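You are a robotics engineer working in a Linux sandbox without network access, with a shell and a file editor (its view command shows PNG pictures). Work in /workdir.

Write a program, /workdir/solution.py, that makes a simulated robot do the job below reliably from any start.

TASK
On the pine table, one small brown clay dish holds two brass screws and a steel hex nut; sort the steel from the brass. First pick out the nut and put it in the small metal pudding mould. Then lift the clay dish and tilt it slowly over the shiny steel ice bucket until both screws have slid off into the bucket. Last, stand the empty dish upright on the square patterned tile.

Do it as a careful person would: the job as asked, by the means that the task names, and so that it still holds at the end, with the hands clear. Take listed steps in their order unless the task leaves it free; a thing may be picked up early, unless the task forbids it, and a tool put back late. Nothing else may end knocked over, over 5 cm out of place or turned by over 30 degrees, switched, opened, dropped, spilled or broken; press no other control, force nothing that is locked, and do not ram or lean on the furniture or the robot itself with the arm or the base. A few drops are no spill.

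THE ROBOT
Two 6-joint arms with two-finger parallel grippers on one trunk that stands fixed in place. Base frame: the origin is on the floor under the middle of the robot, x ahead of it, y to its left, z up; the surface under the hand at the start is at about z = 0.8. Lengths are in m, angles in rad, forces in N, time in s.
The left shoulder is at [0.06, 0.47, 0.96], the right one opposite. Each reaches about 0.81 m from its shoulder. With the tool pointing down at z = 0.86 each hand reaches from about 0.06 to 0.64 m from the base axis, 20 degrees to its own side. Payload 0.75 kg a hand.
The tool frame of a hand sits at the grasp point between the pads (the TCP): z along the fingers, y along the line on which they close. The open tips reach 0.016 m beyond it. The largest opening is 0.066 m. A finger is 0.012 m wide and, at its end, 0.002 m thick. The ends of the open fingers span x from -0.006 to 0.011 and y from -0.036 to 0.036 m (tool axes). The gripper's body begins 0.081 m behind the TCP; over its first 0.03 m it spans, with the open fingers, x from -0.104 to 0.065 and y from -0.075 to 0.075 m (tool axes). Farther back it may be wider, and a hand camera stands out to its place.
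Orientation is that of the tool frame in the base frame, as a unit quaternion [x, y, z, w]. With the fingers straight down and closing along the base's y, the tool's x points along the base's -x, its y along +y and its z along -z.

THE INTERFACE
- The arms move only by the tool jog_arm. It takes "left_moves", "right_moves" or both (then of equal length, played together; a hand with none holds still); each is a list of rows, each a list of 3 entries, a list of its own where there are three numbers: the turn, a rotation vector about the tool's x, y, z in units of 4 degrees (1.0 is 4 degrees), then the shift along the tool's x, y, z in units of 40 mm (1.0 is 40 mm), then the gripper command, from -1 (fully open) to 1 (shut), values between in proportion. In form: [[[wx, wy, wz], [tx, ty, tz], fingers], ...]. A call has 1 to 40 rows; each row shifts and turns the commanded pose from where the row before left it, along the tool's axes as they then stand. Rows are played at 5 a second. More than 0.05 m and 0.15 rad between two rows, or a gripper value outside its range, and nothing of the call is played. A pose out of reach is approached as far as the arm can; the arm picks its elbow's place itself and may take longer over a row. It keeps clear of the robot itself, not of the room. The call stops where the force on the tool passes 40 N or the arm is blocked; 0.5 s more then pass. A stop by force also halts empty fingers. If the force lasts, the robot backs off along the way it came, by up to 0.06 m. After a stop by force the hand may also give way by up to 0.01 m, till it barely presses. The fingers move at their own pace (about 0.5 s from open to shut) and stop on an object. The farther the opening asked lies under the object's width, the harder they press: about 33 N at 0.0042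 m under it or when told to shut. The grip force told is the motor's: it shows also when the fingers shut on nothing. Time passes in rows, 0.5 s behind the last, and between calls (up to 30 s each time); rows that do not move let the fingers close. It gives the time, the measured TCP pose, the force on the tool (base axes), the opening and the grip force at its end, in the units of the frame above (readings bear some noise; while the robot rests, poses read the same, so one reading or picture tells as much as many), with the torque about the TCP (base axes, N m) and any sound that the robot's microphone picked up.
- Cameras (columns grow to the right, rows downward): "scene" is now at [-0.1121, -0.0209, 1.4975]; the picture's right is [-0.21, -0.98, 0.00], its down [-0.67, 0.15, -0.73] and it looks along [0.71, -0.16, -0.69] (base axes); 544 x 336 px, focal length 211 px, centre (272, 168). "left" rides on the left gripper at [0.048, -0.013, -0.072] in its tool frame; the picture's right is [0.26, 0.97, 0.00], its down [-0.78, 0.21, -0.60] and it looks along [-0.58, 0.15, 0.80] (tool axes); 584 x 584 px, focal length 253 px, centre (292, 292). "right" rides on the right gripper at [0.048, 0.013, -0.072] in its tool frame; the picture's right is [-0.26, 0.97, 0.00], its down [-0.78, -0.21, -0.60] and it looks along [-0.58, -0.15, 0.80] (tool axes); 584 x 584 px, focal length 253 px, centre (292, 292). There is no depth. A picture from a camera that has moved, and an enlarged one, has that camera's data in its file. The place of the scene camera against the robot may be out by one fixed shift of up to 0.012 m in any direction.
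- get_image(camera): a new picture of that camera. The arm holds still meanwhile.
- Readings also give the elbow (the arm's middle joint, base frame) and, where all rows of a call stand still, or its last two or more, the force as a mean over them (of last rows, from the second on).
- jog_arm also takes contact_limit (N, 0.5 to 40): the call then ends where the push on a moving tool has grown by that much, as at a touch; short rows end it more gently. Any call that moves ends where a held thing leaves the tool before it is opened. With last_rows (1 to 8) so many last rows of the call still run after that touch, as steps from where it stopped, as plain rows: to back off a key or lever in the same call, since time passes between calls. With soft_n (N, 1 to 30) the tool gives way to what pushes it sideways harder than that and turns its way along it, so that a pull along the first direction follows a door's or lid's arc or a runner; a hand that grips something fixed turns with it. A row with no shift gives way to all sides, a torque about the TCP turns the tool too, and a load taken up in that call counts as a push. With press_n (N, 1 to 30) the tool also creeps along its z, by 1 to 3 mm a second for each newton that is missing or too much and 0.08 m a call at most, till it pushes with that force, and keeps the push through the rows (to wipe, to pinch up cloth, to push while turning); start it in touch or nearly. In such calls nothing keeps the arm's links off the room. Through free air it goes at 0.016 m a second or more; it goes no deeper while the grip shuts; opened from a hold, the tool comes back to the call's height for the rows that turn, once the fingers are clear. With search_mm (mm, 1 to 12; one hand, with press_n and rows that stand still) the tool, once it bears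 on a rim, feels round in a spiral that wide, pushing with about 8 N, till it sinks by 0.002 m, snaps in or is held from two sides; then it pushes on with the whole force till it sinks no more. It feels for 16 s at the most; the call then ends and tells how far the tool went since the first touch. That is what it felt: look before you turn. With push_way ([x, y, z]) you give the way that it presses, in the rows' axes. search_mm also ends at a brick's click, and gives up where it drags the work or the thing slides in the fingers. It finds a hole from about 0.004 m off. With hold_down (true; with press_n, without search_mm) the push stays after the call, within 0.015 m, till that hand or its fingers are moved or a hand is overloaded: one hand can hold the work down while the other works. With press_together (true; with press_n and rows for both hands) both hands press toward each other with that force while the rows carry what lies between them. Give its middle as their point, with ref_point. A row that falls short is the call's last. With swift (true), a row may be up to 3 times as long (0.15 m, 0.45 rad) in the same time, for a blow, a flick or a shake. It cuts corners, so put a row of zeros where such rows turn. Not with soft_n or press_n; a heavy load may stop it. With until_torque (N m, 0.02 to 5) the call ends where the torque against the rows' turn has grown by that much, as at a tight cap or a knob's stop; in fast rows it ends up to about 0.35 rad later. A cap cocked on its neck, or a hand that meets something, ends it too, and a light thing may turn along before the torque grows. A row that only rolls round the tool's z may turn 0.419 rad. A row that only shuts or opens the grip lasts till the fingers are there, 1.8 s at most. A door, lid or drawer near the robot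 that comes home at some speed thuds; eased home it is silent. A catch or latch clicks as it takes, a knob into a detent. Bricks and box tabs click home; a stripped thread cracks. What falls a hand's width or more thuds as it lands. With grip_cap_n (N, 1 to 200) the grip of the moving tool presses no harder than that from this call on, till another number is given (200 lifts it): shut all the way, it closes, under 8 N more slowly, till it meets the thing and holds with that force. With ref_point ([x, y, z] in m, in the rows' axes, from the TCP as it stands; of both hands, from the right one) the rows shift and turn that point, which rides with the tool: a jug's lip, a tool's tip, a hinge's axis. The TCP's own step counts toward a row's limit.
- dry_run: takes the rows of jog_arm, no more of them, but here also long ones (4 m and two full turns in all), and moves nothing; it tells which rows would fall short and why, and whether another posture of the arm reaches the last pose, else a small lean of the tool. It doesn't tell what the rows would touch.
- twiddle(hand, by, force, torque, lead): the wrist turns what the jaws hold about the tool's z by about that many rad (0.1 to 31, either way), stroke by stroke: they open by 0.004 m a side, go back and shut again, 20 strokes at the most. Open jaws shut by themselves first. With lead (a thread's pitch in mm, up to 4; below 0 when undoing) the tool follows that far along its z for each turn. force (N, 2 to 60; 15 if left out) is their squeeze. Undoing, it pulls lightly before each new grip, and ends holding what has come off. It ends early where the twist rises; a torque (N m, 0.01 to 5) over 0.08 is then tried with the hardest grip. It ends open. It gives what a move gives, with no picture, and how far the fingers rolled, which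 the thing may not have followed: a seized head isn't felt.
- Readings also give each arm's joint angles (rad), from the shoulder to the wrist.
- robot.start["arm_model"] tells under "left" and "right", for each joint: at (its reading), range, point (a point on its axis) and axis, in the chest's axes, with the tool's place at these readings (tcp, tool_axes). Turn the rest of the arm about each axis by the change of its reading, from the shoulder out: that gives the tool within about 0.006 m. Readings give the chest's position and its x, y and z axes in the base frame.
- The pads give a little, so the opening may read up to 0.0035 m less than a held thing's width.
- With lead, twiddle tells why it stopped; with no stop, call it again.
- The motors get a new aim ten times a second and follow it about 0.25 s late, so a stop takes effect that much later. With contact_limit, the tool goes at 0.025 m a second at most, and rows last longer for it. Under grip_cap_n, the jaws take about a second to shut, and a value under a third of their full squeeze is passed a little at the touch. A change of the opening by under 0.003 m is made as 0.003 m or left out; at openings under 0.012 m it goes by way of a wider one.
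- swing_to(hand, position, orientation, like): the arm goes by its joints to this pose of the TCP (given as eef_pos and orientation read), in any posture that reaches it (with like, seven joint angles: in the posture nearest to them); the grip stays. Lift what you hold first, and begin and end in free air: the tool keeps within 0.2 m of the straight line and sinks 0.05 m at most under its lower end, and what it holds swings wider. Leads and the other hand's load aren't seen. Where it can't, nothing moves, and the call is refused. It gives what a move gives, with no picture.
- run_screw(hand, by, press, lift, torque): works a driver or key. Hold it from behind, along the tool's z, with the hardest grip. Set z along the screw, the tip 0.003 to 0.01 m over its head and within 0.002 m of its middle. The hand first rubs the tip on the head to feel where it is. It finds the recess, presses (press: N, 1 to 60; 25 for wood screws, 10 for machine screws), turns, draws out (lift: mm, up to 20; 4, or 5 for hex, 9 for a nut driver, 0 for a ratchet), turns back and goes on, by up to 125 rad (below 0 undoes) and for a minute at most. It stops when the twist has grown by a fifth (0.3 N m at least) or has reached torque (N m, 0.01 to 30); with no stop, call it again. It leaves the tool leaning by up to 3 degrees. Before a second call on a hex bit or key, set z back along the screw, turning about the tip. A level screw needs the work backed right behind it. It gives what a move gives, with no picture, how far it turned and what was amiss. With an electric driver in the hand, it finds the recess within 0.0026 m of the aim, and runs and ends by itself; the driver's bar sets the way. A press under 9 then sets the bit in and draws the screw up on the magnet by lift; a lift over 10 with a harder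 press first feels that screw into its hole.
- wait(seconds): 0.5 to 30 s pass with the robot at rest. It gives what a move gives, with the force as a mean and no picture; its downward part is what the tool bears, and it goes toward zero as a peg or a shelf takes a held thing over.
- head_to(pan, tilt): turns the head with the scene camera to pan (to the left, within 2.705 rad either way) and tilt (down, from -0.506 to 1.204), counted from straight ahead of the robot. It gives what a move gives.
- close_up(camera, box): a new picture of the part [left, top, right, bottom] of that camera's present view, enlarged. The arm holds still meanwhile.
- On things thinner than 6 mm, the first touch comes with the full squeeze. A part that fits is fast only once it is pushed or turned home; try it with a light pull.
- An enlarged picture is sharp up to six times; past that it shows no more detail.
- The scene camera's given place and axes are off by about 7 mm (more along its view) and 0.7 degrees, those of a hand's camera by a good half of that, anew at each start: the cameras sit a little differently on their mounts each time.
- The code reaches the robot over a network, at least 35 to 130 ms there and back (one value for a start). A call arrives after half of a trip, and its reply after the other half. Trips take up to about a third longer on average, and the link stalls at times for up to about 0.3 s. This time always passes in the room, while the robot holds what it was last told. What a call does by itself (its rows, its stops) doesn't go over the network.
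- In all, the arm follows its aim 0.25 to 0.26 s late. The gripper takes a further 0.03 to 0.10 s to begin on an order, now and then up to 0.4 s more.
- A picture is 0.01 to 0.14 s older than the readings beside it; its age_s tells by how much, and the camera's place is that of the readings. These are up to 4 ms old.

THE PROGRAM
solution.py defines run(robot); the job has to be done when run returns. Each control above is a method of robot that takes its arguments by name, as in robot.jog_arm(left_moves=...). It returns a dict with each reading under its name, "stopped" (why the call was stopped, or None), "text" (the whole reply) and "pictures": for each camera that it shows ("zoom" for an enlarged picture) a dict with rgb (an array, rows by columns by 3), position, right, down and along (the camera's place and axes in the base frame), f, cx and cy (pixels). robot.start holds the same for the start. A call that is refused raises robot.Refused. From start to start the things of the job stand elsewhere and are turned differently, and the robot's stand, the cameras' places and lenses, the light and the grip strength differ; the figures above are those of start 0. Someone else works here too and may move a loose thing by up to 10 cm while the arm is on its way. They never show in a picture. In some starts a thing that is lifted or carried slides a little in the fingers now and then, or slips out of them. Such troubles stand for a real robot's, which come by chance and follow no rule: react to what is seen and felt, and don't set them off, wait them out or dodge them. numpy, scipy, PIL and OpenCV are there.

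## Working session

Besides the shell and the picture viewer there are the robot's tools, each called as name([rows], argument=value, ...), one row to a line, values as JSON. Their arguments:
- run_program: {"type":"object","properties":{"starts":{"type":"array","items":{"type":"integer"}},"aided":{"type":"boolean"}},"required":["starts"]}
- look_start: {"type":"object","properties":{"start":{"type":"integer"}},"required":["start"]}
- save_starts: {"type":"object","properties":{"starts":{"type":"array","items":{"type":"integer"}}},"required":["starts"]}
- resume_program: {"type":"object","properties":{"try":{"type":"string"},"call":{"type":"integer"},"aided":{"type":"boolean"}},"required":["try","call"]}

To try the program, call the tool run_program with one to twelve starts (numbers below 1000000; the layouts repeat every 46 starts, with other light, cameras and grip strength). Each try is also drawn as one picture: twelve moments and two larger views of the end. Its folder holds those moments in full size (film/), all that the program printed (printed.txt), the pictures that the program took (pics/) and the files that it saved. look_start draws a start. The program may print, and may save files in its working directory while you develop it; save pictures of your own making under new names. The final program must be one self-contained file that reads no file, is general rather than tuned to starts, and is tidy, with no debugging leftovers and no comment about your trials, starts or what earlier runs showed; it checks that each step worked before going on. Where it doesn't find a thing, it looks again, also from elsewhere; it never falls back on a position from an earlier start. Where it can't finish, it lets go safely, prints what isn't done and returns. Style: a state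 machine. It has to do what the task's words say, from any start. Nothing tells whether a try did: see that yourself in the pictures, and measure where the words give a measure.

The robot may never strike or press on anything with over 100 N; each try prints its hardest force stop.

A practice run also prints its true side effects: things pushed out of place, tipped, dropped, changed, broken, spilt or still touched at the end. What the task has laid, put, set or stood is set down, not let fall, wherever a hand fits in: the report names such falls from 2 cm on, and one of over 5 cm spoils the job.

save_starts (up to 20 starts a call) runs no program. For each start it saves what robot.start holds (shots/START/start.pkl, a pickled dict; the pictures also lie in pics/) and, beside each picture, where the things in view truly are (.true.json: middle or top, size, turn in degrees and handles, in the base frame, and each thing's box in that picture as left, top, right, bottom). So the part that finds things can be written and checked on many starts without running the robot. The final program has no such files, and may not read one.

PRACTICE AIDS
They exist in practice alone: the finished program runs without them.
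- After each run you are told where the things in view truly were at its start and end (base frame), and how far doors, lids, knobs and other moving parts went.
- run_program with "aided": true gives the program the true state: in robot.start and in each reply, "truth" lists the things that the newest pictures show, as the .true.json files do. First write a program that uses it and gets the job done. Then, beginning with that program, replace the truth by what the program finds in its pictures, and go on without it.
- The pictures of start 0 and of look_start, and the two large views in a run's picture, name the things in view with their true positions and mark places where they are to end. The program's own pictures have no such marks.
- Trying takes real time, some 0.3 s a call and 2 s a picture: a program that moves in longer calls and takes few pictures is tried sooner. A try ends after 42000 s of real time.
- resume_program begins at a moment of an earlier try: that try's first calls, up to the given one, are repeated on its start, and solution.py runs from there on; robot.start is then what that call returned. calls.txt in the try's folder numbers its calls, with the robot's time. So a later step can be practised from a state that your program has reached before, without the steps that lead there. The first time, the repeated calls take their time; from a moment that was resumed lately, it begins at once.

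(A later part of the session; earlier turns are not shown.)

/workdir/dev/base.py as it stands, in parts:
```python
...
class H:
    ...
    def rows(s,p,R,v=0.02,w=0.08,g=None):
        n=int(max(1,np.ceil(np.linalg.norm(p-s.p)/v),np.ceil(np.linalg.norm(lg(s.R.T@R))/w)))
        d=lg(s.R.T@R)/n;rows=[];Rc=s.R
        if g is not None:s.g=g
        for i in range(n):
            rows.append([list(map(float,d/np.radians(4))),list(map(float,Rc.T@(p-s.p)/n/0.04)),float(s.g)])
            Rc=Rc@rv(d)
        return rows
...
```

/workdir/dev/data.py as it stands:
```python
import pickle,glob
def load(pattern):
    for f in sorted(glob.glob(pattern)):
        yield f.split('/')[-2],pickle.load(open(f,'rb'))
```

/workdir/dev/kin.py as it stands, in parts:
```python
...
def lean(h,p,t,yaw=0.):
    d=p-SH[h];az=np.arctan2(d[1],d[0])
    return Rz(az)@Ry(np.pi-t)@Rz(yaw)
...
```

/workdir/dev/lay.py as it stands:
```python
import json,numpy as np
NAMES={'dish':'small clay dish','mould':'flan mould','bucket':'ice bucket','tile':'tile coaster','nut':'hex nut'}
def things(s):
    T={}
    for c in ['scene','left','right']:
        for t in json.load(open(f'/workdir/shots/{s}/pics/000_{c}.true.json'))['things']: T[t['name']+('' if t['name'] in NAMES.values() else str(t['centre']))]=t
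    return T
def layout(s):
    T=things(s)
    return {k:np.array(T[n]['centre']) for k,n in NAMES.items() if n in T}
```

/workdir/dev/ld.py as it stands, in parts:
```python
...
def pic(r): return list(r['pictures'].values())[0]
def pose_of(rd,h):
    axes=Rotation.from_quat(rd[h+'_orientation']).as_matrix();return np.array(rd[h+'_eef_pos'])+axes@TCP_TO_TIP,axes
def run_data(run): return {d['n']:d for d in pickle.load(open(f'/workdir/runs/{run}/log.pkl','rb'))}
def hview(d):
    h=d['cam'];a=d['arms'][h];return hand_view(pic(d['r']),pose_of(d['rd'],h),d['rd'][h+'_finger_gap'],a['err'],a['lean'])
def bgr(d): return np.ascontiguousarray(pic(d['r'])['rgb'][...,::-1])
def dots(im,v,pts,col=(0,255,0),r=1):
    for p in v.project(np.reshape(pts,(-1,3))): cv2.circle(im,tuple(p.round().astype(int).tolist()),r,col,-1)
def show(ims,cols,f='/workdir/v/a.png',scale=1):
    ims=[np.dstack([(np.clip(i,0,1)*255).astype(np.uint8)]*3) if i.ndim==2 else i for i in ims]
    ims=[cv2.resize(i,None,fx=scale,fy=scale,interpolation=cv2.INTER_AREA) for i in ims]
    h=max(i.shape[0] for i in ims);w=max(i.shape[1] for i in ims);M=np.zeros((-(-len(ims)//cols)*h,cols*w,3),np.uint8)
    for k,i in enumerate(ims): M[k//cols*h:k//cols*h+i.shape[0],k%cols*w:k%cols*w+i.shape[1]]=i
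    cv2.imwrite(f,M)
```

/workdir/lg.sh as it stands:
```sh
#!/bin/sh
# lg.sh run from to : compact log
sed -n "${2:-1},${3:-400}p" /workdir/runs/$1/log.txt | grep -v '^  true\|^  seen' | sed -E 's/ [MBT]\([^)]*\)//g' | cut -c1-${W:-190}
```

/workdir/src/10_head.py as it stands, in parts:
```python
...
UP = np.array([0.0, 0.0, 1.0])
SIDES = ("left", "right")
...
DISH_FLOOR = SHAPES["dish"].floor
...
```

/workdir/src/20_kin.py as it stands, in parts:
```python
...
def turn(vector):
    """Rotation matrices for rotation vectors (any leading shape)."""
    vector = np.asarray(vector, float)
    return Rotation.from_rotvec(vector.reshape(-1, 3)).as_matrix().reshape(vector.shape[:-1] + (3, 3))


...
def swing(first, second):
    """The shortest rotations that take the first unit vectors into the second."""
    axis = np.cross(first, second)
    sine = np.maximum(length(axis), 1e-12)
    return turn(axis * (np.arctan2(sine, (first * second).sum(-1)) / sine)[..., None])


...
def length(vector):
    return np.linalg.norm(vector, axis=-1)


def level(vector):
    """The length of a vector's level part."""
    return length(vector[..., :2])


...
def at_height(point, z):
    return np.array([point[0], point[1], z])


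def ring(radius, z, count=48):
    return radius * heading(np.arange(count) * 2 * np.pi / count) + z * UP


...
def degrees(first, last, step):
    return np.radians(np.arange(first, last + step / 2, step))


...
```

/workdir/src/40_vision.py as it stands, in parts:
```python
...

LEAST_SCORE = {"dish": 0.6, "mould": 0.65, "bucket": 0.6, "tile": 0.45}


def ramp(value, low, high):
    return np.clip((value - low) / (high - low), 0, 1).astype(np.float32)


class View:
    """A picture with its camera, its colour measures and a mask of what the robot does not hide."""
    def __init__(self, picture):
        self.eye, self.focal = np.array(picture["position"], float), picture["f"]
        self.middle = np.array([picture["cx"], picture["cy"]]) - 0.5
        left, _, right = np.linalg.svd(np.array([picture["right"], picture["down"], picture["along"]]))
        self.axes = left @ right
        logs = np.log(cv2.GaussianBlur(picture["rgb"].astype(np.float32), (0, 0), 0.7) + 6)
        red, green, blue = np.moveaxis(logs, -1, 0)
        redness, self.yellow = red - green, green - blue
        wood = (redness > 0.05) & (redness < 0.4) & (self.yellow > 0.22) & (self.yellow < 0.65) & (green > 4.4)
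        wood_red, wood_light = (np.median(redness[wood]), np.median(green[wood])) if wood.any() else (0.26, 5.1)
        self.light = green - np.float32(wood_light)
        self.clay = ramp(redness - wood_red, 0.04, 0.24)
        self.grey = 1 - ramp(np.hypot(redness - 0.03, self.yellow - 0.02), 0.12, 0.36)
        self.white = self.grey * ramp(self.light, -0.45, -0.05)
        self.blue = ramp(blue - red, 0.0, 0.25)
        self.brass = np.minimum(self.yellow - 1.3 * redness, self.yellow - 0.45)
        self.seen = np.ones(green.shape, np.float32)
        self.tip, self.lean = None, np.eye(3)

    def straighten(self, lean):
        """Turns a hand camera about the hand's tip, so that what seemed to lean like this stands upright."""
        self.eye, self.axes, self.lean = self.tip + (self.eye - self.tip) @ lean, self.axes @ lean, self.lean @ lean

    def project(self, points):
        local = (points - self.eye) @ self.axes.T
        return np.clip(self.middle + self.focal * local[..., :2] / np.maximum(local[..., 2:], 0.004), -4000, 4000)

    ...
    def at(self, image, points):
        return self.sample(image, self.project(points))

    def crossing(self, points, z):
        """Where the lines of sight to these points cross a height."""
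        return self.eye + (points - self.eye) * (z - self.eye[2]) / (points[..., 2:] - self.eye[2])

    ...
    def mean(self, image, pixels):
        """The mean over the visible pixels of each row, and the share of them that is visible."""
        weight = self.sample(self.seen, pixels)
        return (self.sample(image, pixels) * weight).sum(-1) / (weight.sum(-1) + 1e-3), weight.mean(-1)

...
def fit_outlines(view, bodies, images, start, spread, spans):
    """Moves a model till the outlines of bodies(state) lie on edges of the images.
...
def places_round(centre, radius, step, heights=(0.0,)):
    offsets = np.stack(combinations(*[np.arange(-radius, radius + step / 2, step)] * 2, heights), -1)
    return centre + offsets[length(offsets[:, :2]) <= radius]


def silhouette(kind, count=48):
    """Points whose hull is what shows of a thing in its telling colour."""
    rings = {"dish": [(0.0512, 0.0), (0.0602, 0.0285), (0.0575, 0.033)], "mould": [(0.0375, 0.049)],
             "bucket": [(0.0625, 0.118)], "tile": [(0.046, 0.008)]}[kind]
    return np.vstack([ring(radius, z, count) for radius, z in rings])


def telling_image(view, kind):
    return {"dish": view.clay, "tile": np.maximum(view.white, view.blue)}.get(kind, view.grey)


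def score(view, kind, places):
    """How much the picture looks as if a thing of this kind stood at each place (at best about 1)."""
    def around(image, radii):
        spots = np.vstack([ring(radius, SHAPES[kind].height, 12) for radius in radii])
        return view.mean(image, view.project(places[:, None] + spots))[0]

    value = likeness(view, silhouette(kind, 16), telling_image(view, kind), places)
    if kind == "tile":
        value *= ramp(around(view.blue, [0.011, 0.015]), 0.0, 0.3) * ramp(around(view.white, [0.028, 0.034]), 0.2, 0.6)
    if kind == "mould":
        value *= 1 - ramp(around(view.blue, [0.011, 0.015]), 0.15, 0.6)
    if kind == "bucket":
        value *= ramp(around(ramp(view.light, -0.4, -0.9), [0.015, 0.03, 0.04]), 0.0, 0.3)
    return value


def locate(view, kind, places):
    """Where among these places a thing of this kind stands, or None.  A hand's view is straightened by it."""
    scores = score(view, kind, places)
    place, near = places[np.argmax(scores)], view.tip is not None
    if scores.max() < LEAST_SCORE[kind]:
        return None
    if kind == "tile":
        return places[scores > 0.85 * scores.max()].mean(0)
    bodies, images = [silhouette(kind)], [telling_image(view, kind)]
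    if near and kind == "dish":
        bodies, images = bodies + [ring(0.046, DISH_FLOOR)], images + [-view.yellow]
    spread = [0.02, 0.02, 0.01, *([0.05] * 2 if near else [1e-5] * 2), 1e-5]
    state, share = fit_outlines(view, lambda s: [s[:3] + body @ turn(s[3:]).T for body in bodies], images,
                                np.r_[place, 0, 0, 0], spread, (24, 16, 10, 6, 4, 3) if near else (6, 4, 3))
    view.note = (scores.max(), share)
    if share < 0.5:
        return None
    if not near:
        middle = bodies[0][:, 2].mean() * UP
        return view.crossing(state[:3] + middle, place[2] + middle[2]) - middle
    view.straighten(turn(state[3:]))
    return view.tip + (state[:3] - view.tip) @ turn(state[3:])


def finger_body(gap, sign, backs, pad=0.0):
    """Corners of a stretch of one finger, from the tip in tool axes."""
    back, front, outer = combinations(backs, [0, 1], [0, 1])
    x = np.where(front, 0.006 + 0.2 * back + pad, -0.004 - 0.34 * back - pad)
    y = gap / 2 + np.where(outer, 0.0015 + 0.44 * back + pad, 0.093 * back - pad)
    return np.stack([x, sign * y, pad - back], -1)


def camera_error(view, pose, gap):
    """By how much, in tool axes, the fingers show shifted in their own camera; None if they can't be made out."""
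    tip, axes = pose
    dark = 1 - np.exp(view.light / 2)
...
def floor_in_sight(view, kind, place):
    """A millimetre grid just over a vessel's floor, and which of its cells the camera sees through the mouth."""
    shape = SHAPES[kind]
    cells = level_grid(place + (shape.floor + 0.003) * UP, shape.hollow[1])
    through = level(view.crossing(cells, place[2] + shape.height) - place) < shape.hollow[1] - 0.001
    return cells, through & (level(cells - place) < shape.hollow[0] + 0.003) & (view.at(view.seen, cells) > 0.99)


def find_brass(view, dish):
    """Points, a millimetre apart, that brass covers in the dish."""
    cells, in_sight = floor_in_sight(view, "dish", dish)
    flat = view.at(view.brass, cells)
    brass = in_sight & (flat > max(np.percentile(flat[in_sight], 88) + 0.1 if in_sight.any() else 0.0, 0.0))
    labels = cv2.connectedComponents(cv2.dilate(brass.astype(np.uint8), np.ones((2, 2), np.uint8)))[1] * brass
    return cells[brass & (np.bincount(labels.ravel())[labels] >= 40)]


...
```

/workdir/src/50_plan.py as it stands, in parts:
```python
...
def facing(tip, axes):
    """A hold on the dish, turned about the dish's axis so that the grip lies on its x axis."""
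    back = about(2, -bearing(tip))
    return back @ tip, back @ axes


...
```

View /workdir/v/a.png

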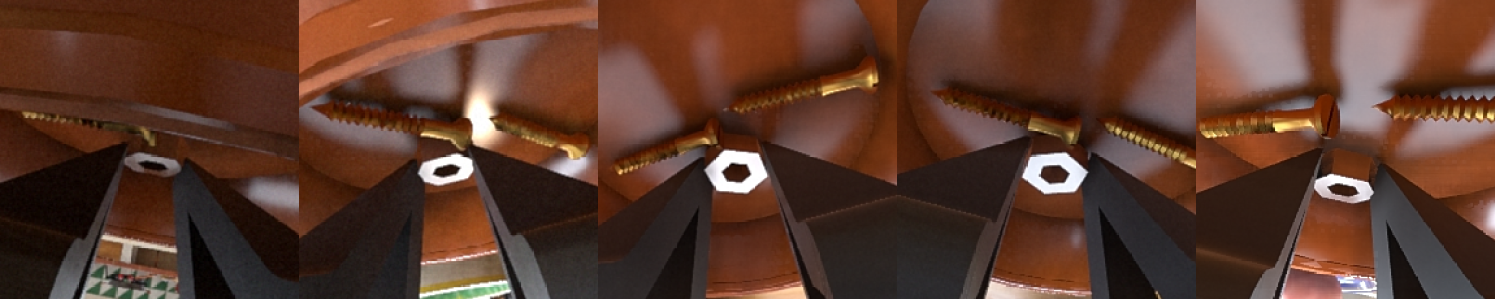

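View /workdir/v/b.png

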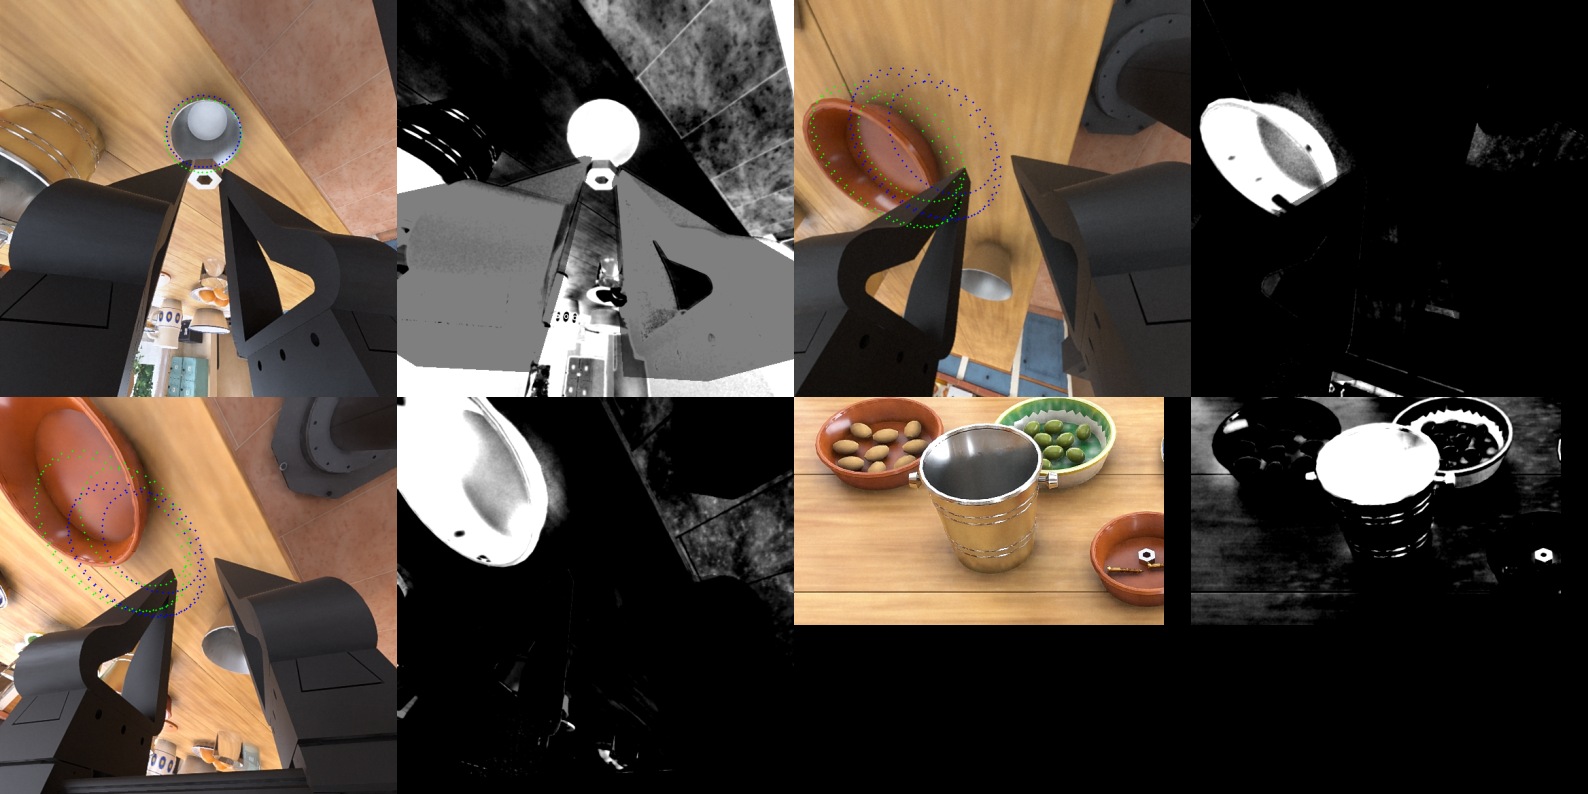

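```bash
cd /workdir && cat >> dev/ld.py <<'E'
def moves(run):
    last={}
    for n,d in run_data(run).items():
        for t in d['r'].get('truth',[]):
            if t['name'] in list(NAMES.values())[:4]:
                c=np.array(t['centre']);k=t['name']
                if k in last and level(c-last[k][1])>0.012 and not(k==NAMES['dish'] and (c[2]>0.83 or last[k][1][2]>0.83)):
                    print(run,k,'moved',((c-last[k][1])*1e3).round(),'between',last[k][0],n,d['state'],'t',d['rd']['clock'],'tips',[pose_of(x,h)[0].round(2) for x in (last[k][2],d['rd']) for h in SIDES if pose_of(x,h)[0][2]<1.1])
                last[k]=n,c,d['rd']
def held_view(d):
    v=hview(d);h=d['cam'];a=d['arms'][h];hold=a['hold'];rp=pose_of(d['rd'],h)
    v.straighten(swing(UP,a['lean'].T@rp[1]@hold[1][2]));axes=v.lean.T@rp[1]
    return v,v.tip-axes@hold[1].T@hold[0]
E
cat > t21.py <<'E'
exec(open('dev/ld.py').read())
import glob
ims=[];rows=[]
for run in sorted(glob.glob('runs/01[34]_start*')):
    moves(run[5:]);D=run_data(run[5:]);cnt={0:0,1:0}
    for n,d in D.items():
        if d['cam']=='scene' or d['arms'][d['cam']]['load']!='dish': continue
        dz=[t for t in d['r']['truth'] if t['name']==NAMES['dish']]
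        ns=sum(t['name']=='brass screw' and length(np.array(t['centre'])-dz[0]['centre'])<0.06 for t in d['r']['truth'])
        v,e=held_view(d);p=locate(v,'dish',places_round(e,0.012,0.003,(-0.008,-0.004,0,0.004)))
        if p is None: rows.append((run[5:],n,'unseen',np.round(getattr(v,'note',0),2)));continue
        b=len(find_brass(v,p))
        if (ns or b) and cnt[ns>0]<(1 if ns else 2):
            cnt[ns>0]+=1;cells,ok=floor_in_sight(v,'dish',p)
            ims.append(np.vstack([np.dstack([v.at(pic(d['r'])['rgb'][...,k].copy(),cells) for k in (2,1,0)])]+[np.dstack([(np.clip(x*ok,0,1)*255).astype(np.uint8)]*3) for x in (v.at(v.brass,cells)*1.5+0.5,v.at(v.yellow,cells),v.at(v.light,cells)/2+0.9)]))
print(rows)
show(ims[:12],12,scale=1.22)
E
python t21.py
```

```text
014_start1 small clay dish moved [65. 21.  0.] between 105 107 pick_dish t 125.9 tips [array([ 0.37, -0.01,  0.93]), array([ 0.35, -0.01,  0.85])]
014_start1 small clay dish moved [16.  4.  0.] between 107 110 survey t 132.9 tips [array([ 0.35, -0.01,  0.85])]
014_start23 small clay dish moved [-5. 12.  0.] between 108 110 pick_dish t 111.6 tips [array([ 0.36, -0.12,  0.82]), array([ 0.36, -0.12,  0.82])]
014_start23 small clay dish moved [  4. -71.   0.] between 150 153 pick_dish t 170.8 tips [array([ 0.36, -0.08,  0.94]), array([ 0.35, -0.07,  0.86])]
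[('014_start1', 67, 'unseen', array([0.86, 0.09])), ('014_start1', 171, 'unseen', array([0.61, 0.27])), ('014_start8', 103, 'unseen', np.int64(0))]
```

View /workdir/v/a.png

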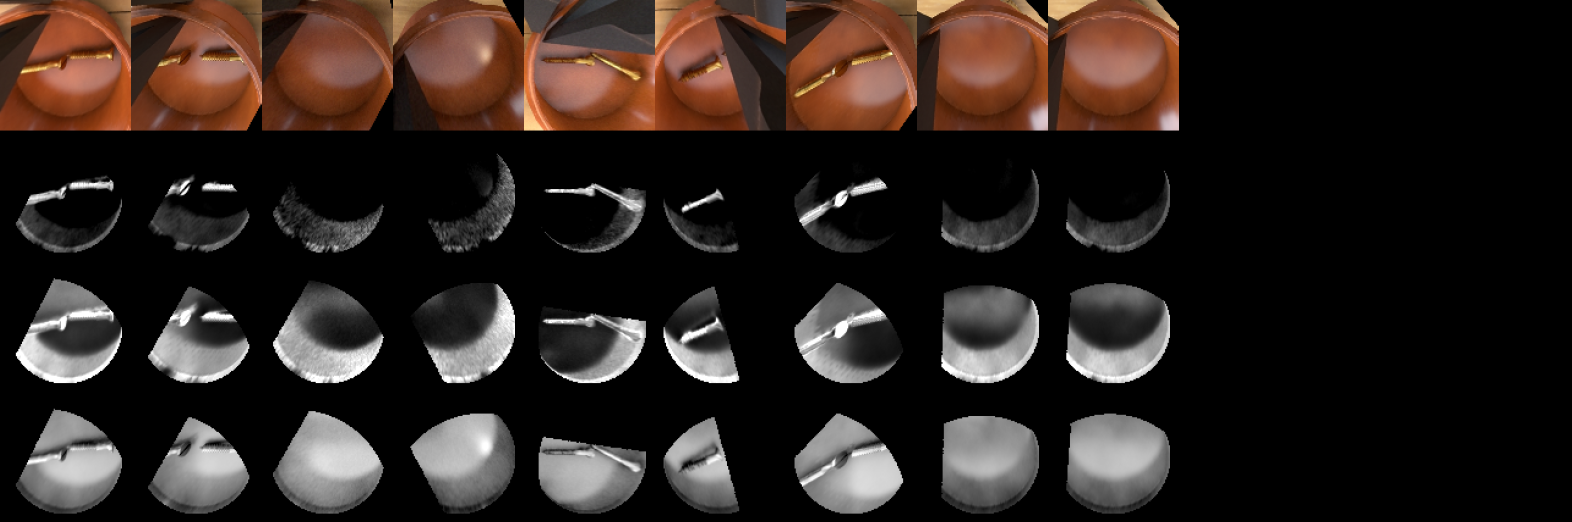

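```bash
cd /workdir && python - <<'E'
s=open('src/40_vision.py').read()
s=s.replace('''        logs = np.log(cv2.GaussianBlur(picture["rgb"].astype(np.float32), (0, 0), 0.7) + 6)
        red, green, blue = np.moveaxis(logs, -1, 0)
''','''        colours = np.moveaxis(cv2.GaussianBlur(picture["rgb"].astype(np.float32), (0, 0), 0.7), -1, 0)
        self.hue = (colours[1] - colours[2]) / np.maximum(colours[0] - colours[2], 45)  # from red (0) to yellow (1)
        red, green, blue = np.log(colours + 6)
''').replace('''        self.brass = np.minimum(self.yellow - 1.3 * redness, self.yellow - 0.45)
''','')
s=s.replace('''    flat = view.at(view.brass, cells)
    brass = in_sight & (flat > max(np.percentile(flat[in_sight], 88) + 0.1 if in_sight.any() else 0.0, 0.0))
''','''    hue = view.at(view.hue, cells)
    clay = np.percentile(view.at(view.hue, cells[level(cells - dish) < 0.05]), 70)
    brass = in_sight & (hue > clay + 0.1) & (view.at(view.yellow, cells) > 0.45)
''').replace(">= 40)]",">= MINB)]").replace("LEAST_SCORE = {","MINB=25\nLEAST_SCORE = {")
s=s.replace('''        value *= 1 - ramp(around(view.blue, [0.011, 0.015]), 0.15, 0.6)
''','''        value *= 1 - ramp(around(view.blue, [0.011, 0.015]) - around(view.blue, [0.028, 0.034]), 0.25, 0.6)
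''')
old=s[s.index('def locate('):s.index('def finger_body')]
s=s.replace(old,'''def locate(view, kind, places):
    """Where among these places a thing of this kind stands, or None."""
    scores = score(view, kind, places)
    if scores.max() < LEAST_SCORE[kind]:
        return None
    view.note = scores.max(), 0
    place = places[np.argmax(scores)]
    place = places[(scores > 0.9 * scores.max()) & (level(places - place) < 0.02)].mean(0)
    if kind in ("tile", "bucket"):
        return place
    body = silhouette(kind)
    state, share = fit_outlines(view, lambda s: [s + body], [telling_image(view, kind)], place, [0.01] * 3, (6, 4, 3))
    view.note = scores.max(), share
    middle = body[:, 2].mean() * UP
    return view.crossing(state + middle, place[2] + middle[2]) - middle if share > 0.5 else None


def align(view, kind, expected, radius):
    """Fits the dish or the mould in a hand's view and straightens the view by it.  Returns its place, or None."""
    bodies, images = [silhouette(kind)], [telling_image(view, kind)]
    if kind == "dish":
        bodies, images = bodies + [ring(0.046, DISH_FLOOR)], images + [-view.yellow]
    places = places_round(expected, radius, radius / 10, (-0.008, 0, 0.008))
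    fits = [fit_outlines(view, lambda s: [s[:3] + body @ turn(s[3:]).T for body in bodies], images, np.r_[start, 0, 0, 0],
                         [0.02, 0.02, 0.01, 0.05, 0.05, 1e-5], (24, 16, 10, 6, 4, 3))
            for start in (expected, places[np.argmax(score(view, kind, places))])]
    state, share = max(fits, key=lambda fit: fit[1])
    view.note = [fit[1] for fit in fits]
    if share < 0.5:
        return None
    view.straighten(turn(state[3:]))
    return view.tip + (state[:3] - view.tip) @ turn(state[3:])


''')
open('src/40_vision.py','w').write(s)
E
cat > t21.py <<'E'
exec(open('dev/ld.py').read())
import glob
MINB=1
ims=[];bad=[]
for run in sorted(glob.glob(sys.argv[1])):
    D=run_data(run[5:]);out={}
    for n,d in D.items():
        dz=[t for t in d['r'].get('truth',[]) if t['name']==NAMES['dish']]
        if not dz or n>420: continue
        ns=sum(t['name']=='brass screw' and length(np.array(t['centre'])-dz[0]['centre'])<0.055 for t in d['r']['truth'])
        if d['cam']=='scene':
            if pic(d['r'])['f']<1100 or d['state']!='survey' or dz[0]['centre'][2]>0.83: continue
            v=View(pic(d['r']));c=at_height(dz[0]['centre'],0.8)
            if np.abs(v.project(c)-v.middle).max()>70: continue
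            p=locate(v,'dish',places_round(c,0.04,0.004));k='s'
        elif d['arms'][d['cam']]['load']=='dish':
            v,e=held_view(d);p=align(v,'dish',e,0.012);k='h'
            if p is None: im=bgr(d);dots(im,v,e+silhouette('dish'));bad.append(im)
        elif d['state'] in('pick_dish','pick_nut') and d['arms'][d['cam']]['offset'] is not None:
            v=hview(d);p=align(v,'dish',d['things']['dish']+d['arms'][d['cam']]['offset'],0.03);k='n'
        else: continue
        if p is None: print('  unseen',run[5:],n,k,np.round(getattr(v,'note',0),2));continue
        out.setdefault(k+('+' if ns else '-'),[]).append(len(find_brass(v,p)))
    print(run[5:],{k:(sorted(x)[:4] if '+' in k else sorted(x)[-3:]) for k,x in sorted(out.items())})
D=run_data('014_start1')
show([bgr(D[k]) for k in (63,65)]+bad[:2],4,scale=0.68)
E
python t21.py 'runs/01[34]_start*'
```

```text
  unseen 013_start4 115 s 0
  unseen 013_start4 116 s 0
  unseen 013_start4 117 s 0
  unseen 013_start4 118 s 0
  unseen 013_start4 119 s 0
  unseen 013_start4 120 s 0
  unseen 013_start4 121 s 0
  unseen 013_start4 129 s 0
  unseen 013_start4 130 s 0
  unseen 013_start4 131 s 0
  unseen 013_start4 132 s 0
  unseen 013_start4 133 s 0
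  unseen 013_start4 134 s 0
  unseen 013_start4 135 s 0
  unseen 013_start4 143 s 0
  unseen 013_start4 144 s 0
  unseen 013_start4 145 s 0
  unseen 013_start4 146 s 0
  unseen 013_start4 147 s 0
  unseen 013_start4 148 s 0
  unseen 013_start4 149 s 0
013_start4 {'h+': [228], 'h-': [0, 0, 0], 'n+': [235, 242, 261], 's-': [0, 0, 0]}
  unseen 013_start8 9 s 0
  unseen 013_start8 11 s 0
  unseen 013_start8 37 s 0
  unseen 013_start8 39 s 0
  unseen 013_start8 79 s 0
  unseen 013_start8 81 s 0
013_start8 {'h+': [111, 135, 144, 160], 'n+': [227, 235, 250, 252], 's+': [177, 182, 209, 215]}
  unseen 014_start1 107 n [0.08 0.45]
014_start1 {'h+': [215], 'h-': [0, 0, 80], 'n+': [5, 93, 193, 220], 'n-': [161, 197, 421], 's-': [0, 8, 223]}
014_start13 {'h+': [326, 327, 331, 331], 'n+': [69, 127, 252, 277]}
  unseen 014_start23 153 n [0.06 0.08]
014_start23 {'h+': [117, 240], 'h-': [0, 0, 0], 'n+': [101, 111, 119, 159], 'n-': [0, 21, 245]}
014_start3 {'n+': [239, 246, 249]}
  unseen 014_start7 9 s 0
  unseen 014_start7 13 s 0
  unseen 014_start7 17 s 0
  unseen 014_start7 21 s 0
  unseen 014_start7 25 s 0
  unseen 014_start7 29 s 0
  unseen 014_start7 33 s 0
  unseen 014_start7 37 s 0
  unseen 014_start7 41 s 0
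  unseen 014_start7 45 s 0
  unseen 014_start7 49 s 0
  unseen 014_start7 53 s 0
  unseen 014_start7 57 s 0
  unseen 014_start7 61 s 0
  unseen 014_start7 65 s 0
  unseen 014_start7 69 s 0
014_start7 {'s+': [182, 183, 184, 184]}
  unseen 014_start8 9 s 0
  unseen 014_start8 11 s 0
  unseen 014_start8 36 s 0
  unseen 014_start8 38 s 0
  unseen 014_start8 74 s 0
  unseen 014_start8 76 s 0
  unseen 014_start8 93 n [0.25 0.2 ]
014_start8 {'h+': [190, 289], 'h-': [0, 0, 0], 'n+': [102, 135, 247, 248], 's+': [187, 189, 195, 209]}
```

View /workdir/v/a.png

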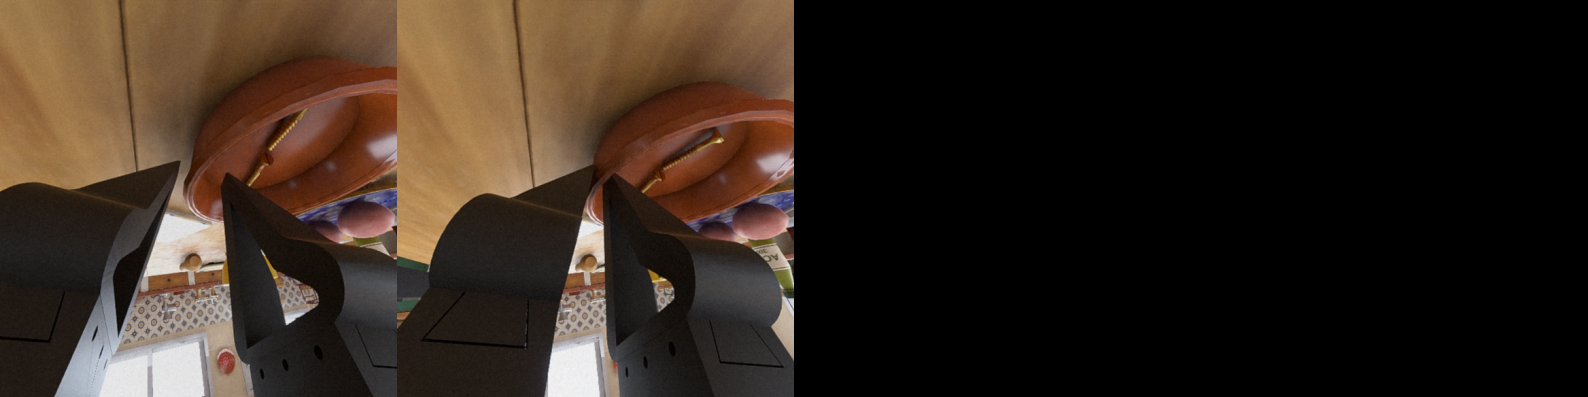

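```bash
cd /workdir && python - <<'E'
s=open('t21.py').read()
s=s.replace("if p is None: print('  unseen'","if p is None and k=='s': continue\n        if p is None: print('  unseen'")
s=s.replace("        out.setdefault(","        b=find_brass(v,p)\n        if not ns and len(b)>15: im=bgr(d);dots(im,v,b[::5]);cv2.putText(im,run[5:]+' %d'%n,(5,30),0,1,(0,255,255),2);ims.append(im)\n        out.setdefault(")
s=s[:s.index("D=run_data('014_start1')")]+"if ims+bad: show((ims+bad)[:10],5,scale=0.54)\n"
open('t21.py','w').write(s)
E
python t21.py 'runs/014_start[12]*'
```

```text
  unseen 014_start1 107 n [0.08 0.45]
014_start1 {'h+': [215], 'h-': [0, 0, 80], 'n+': [5, 93, 193, 220], 'n-': [161, 197, 421], 's-': [0, 8, 223]}
014_start13 {'h+': [326, 327, 331, 331], 'n+': [69, 127, 252, 277]}
  unseen 014_start23 153 n [0.06 0.08]
014_start23 {'h+': [117, 240], 'h-': [0, 0, 0], 'n+': [101, 111, 119, 159], 'n-': [0, 21, 245]}
```

View /workdir/v/a.png

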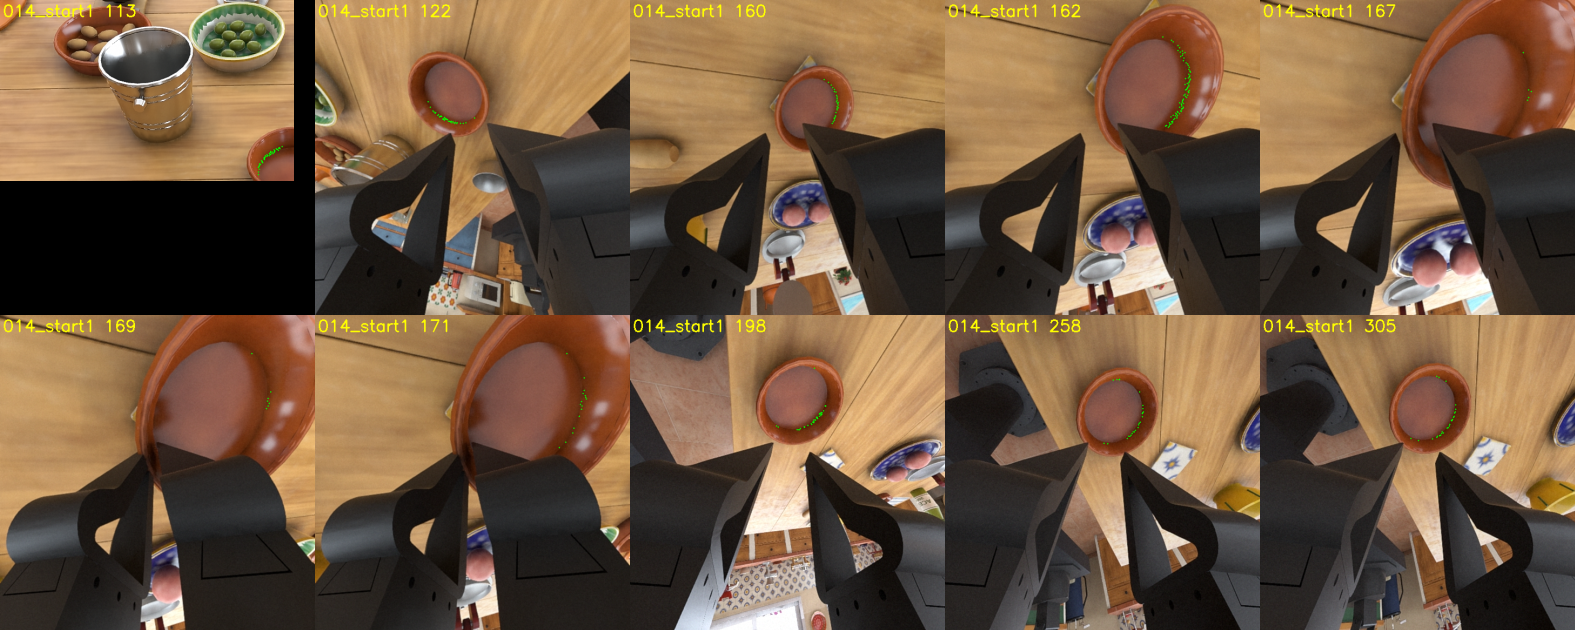

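```bash
cd /workdir && python - <<'E'
s=open('src/40_vision.py').read()
s=s.replace('''    clay = np.percentile(view.at(view.hue, cells[level(cells - dish) < 0.05]), 70)
    brass = in_sight & (hue > clay + 0.1)''','''    clay = np.percentile(view.at(view.hue, dish + np.vstack([ring(0.047, 0.012), ring(0.05, 0.022)])), 88)
    view.note = clay, np.percentile(hue[in_sight], 98) if in_sight.any() else 0
    brass = in_sight & (hue > clay + 0.09)''')
open('src/40_vision.py','w').write(s)
s=open('t21.py').read()
s=s.replace(".append(len(find_brass(v,p)))",".append((len(b),int(100*v.note[0]),int(100*v.note[1])))").replace("[:4]","[:2]").replace("[-3:]","[-2:]")
open('t21.py','w').write(s)
E
python t21.py 'runs/01[34]_start*'; ./lg.sh 014_start13 28 48
```

```text
013_start4 {'h+': [(218, 33, 52)], 'h-': [(0, 33, 33), (0, 33, 33)], 'n+': [(204, 34, 46), (215, 34, 50)], 's-': [(0, 33, 31), (0, 33, 31)]}
013_start8 {'h+': [(108, 34, 50), (131, 34, 48)], 'n+': [(171, 36, 49), (210, 36, 54)], 's+': [(141, 32, 46), (152, 32, 46)]}
  unseen 014_start1 107 n [0.08 0.45]
014_start1 {'h+': [(212, 33, 52)], 'h-': [(0, 34, 36), (0, 34, 36)], 'n+': [(5, 33, 35), (94, 33, 54)], 'n-': [(0, 36, 34), (0, 36, 35)], 's-': [(0, 35, 34), (0, 35, 35)]}
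014_start13 {'h+': [(257, 34, 60), (257, 34, 61)], 'n+': [(53, 35, 39), (89, 35, 46)]}
  unseen 014_start23 153 n [0.06 0.08]
014_start23 {'h+': [(98, 32, 46), (237, 34, 57)], 'h-': [(0, 32, 34), (0, 32, 34)], 'n+': [(95, 32, 45), (100, 32, 46)], 'n-': [(0, 34, 31), (0, 34, 31)]}
014_start3 {'n+': [(203, 35, 58), (208, 35, 57)]}
014_start7 {'s+': [(130, 35, 56), (131, 35, 56)]}
  unseen 014_start8 93 n [0.25 0.2 ]
014_start8 {'h+': [(190, 34, 66), (281, 34, 61)], 'h-': [(0, 35, 35), (0, 35, 35)], 'n+': [(98, 34, 50), (142, 34, 61)], 's+': [(146, 32, 45), (164, 32, 44)]}
    find_nut None [0.17]
CHOOSE_DISH_GRIP #50 t=50 right
  plan right relay cost 1.8 tilt 20 stretch 0.567
PICK_DISH #50 t=50 right
  gap#51 0.026 -> 0.0262 0.0 tip [ 0.299 -0.473  1.15 ]
  sight#57 dish off [ -2.2 -10.5   5.2] lean [-0.2 -0.9] [0.82 1.  ]
  sight#60 dish off [-1.7 -9.6  2.7] lean [-0.  -0.8] [0.84 0.99]
  glide#62 miss [1.7 2.4 2.6] F [-0.6, 0.0, 3.7]
  pre#63 N(0.453,0.007,0.808 t0) D(0.570,-0.017,0.817 t0) S(0.561,0.006,0.810 t0) S(0.569,-0.037,0.810 t0)
  post#65 N(0.453,0.007,0.808 t0) D(0.575,-0.020,0.817 t1) S(0.573,-0.001,0.811 t1) S(0.571,-0.040,0.811 t1)
  gap#65 0.000 -> 0.0042 32.1 tip [ 0.55  -0.061  0.818]
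PASS_DISH #66 t=70 right
  hold#67 brass 302 [48.  -0.  15.1] up in tool [ 0.27 -0.25 -0.93] gap 0.0042 N(0.453,0.007,0.808 t0) D(0.568,-0.025,0.847 t1) S(0.566,-0.006,0.841 t1) S(0.564,-0.045,0.840 t1)
  !! SETBACK in pass_dish : there is no place to hand the dish over
RECOVER #67 t=70 right
SURVEY #68 t=73 right
POUR_SCREWS #73 t=82 right
  hold#74 brass 322 [48.8  0.  16.9] up in tool [ 0.26 -0.26 -0.93] gap 0.0042 N(0.453,0.007,0.808 t0) D(0.661,-0.690,0.962 t2) S(0.677,-0.679,0.955 t2) S(0.642,-0.696,0.955 t2)
PASS_DISH #74 t=82 right
```

```bash
cd /workdir && cat > t22.py <<'E'
exec(open('dev/ld.py').read())
import glob
for run in sorted(glob.glob(sys.argv[1])):
    D=run_data(run[5:]);last=None;k=0
    for n,d in D.items():
        if d['cam']=='scene' or n>330: continue
        h=d['cam'];t=[t for t in d['r'].get('truth',[]) if t['name']==NAMES['dish']]
        if not t: continue
        tip,ax=pose_of(d['rd'],h);a=d['arms'][h];c=np.array(t[0]['centre'])
        rel=ax.T@(c-tip)*1e3
        if d['state']=='pick_dish': last=(n,rel,d['rd'][h+'_finger_gap'],tip[2]);k=0
        elif a['load']=='dish':
            v,e=held_view(d);p=align(v,'dish',e,0.012);hold=facing(v.tip-p,v.lean.T@ax) if p is not None else None
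            if k==0: print('\n',run[5:],h[0],'closed #%d gap %.4f'%(last[0],last[2]) ,end=' | ')
            k+=1
            if k<7: print('#%d g%.1f dz%.0f t%d'%(n,d['rd'][h+'_finger_gap']*1e3,rel[2]-last[1][2],t[0]['tilt']),'' if hold is None else 'r%.0f z%.0f w%.0f p%.0f'%(hold[0][0]*1e3,hold[0][2]*1e3,np.degrees(np.arctan2(abs(hold[1][2,1]),abs(hold[1][0,1]))),np.degrees(np.arcsin(hold[1][2,0]))),end=' | ')
E
python t22.py 'runs/01[34]_start*' | cut -c1-330
```

```text
 013_start4 l closed #60 gap 0.0258 | #66 g6.7 dz-28 t2 r54 z26 w16 p-7 | #75 g6.5 dz-32 t1 r55 z28 w16 p-7 | #77 g6.5 dz-32 t1 r55 z28 w16 p-7 | #86 g6.3 dz-31 t2 r55 z29 w17 p-5 | #88 g6.3 dz-31 t2 r55 z29 w17 p-5 | #97 g6.1 dz-32 t4 r55 z28 w18 p-8 | 
 013_start8 l closed #91 gap 0.0263 | #97 g7.2 dz-40 t3 r51 z15 w14 p-13 | #103 g7.2 dz-38 t3 r53 z19 w15 p-10 | #109 g7.2 dz-37 t2 r52 z17 w16 p-10 | #115 g7.2 dz-38 t2 r54 z22 w13 p-10 | 
 014_start1 l closed #65 gap 0.0070 | #67 g7.0 dz-1 t1 r52 z22 w11 p-22 | #75 g7.0 dz-5 t3 r53 z23 w11 p-23 | #76 g7.0 dz-4 t3 r53 z25 w11 p-24 | #77 g7.0 dz-4 t3 r53 z25 w11 p-24 | 
 014_start1 r closed #130 gap 0.0040 | #132 g4.0 dz0 t1 r49 z13 w15 p-7 | 
 014_start1 r closed #169 gap 0.0040 | #171 g4.0 dz0 t1 r47 z12 w15 p0 | 
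 014_start1 l closed #207 gap 0.0042 | #209 g4.2 dz1 t1 r51 z17 w14 p-15 | #217 g4.2 dz-1 t1 r52 z17 w15 p-13 | #224 g4.2 dz-3 t2 r52 z17 w15 p-15 | #232 g4.2 dz-1 t0 r52 z17 w15 p-14 | #233 g4.2 dz-1 t0 r52 z17 w15 p-13 | #234 g4.2 dz-1 t0 r51 z17 w15 p-15 | 
 014_start1 l closed #267 gap 0.0040 | #269 g4.0 dz-0 t1 r48 z11 w15 p-0 | #277 g4.0 dz-2 t1 r50 z15 w13 p-1 | #278 g4.0 dz-2 t1 r50 z15 w13 p-1 | #279 g4.0 dz-2 t1 r50 z15 w13 p-1 | 
 014_start1 l closed #314 gap 0.0040 | #316 g4.0 dz-0 t1 r47 z13 w15 p-1 | #324 g4.0 dz-3 t1 r49 z15 w15 p-1 | #325 g4.0 dz-3 t1 r48 z14 w15 p-1 | #326 g4.0 dz-3 t1 r48 z13 w15 p-1 | 
 014_start13 r closed #65 gap 0.0042 | #67 g4.2 dz-1 t1 r48 z15 w14 p16 | #74 g4.2 dz1 t2 r49 z17 w15 p15 | #75 g4.2 dz1 t2 r49 z17 w15 p15 | #82 g4.2 dz2 t2 r49 z17 w15 p15 | #83 g4.2 dz2 t2 r49 z17 w15 p15 | #90 g4.2 dz1 t3 r48 z17 w15 p15 | 
 014_start23 r closed #73 gap 0.0042 | #75 g4.2 dz-0 t1 r47 z11 w16 p-1 | 
 014_start23 l closed #110 gap 0.0042 | #112 g4.2 dz3 t3 r51 z20 w14 p-33 | #120 g4.2 dz4 t4 r52 z26 w14 p-36 | #121 g4.2 dz4 t4 r53 z27 w14 p-37 | #122 g4.2 dz4 t4 r53 z27 w14 p-37 | 
 014_start23 r closed #177 gap 0.0046 | #179 g4.6 dz1 t3 r50 z11 w13 p-1 | 
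 014_start8 l closed #93 gap 0.0043 | #95 g4.3 dz1 t2 r53 z18 w20 p-12 | #103 g4.3 dz3 t4 r51 z20 w15 p-13 | #111 g4.3 dz6 t5 r52 z19 w16 p-9 | #118 g4.3 dz7 t4 r52 z20 w15 p-9 | #126 g4.3 dz11 t2 r53 z24 w15 p-11 | #133 g4.3 dz10 t4 r53 z24 w16 p-11 | 
```

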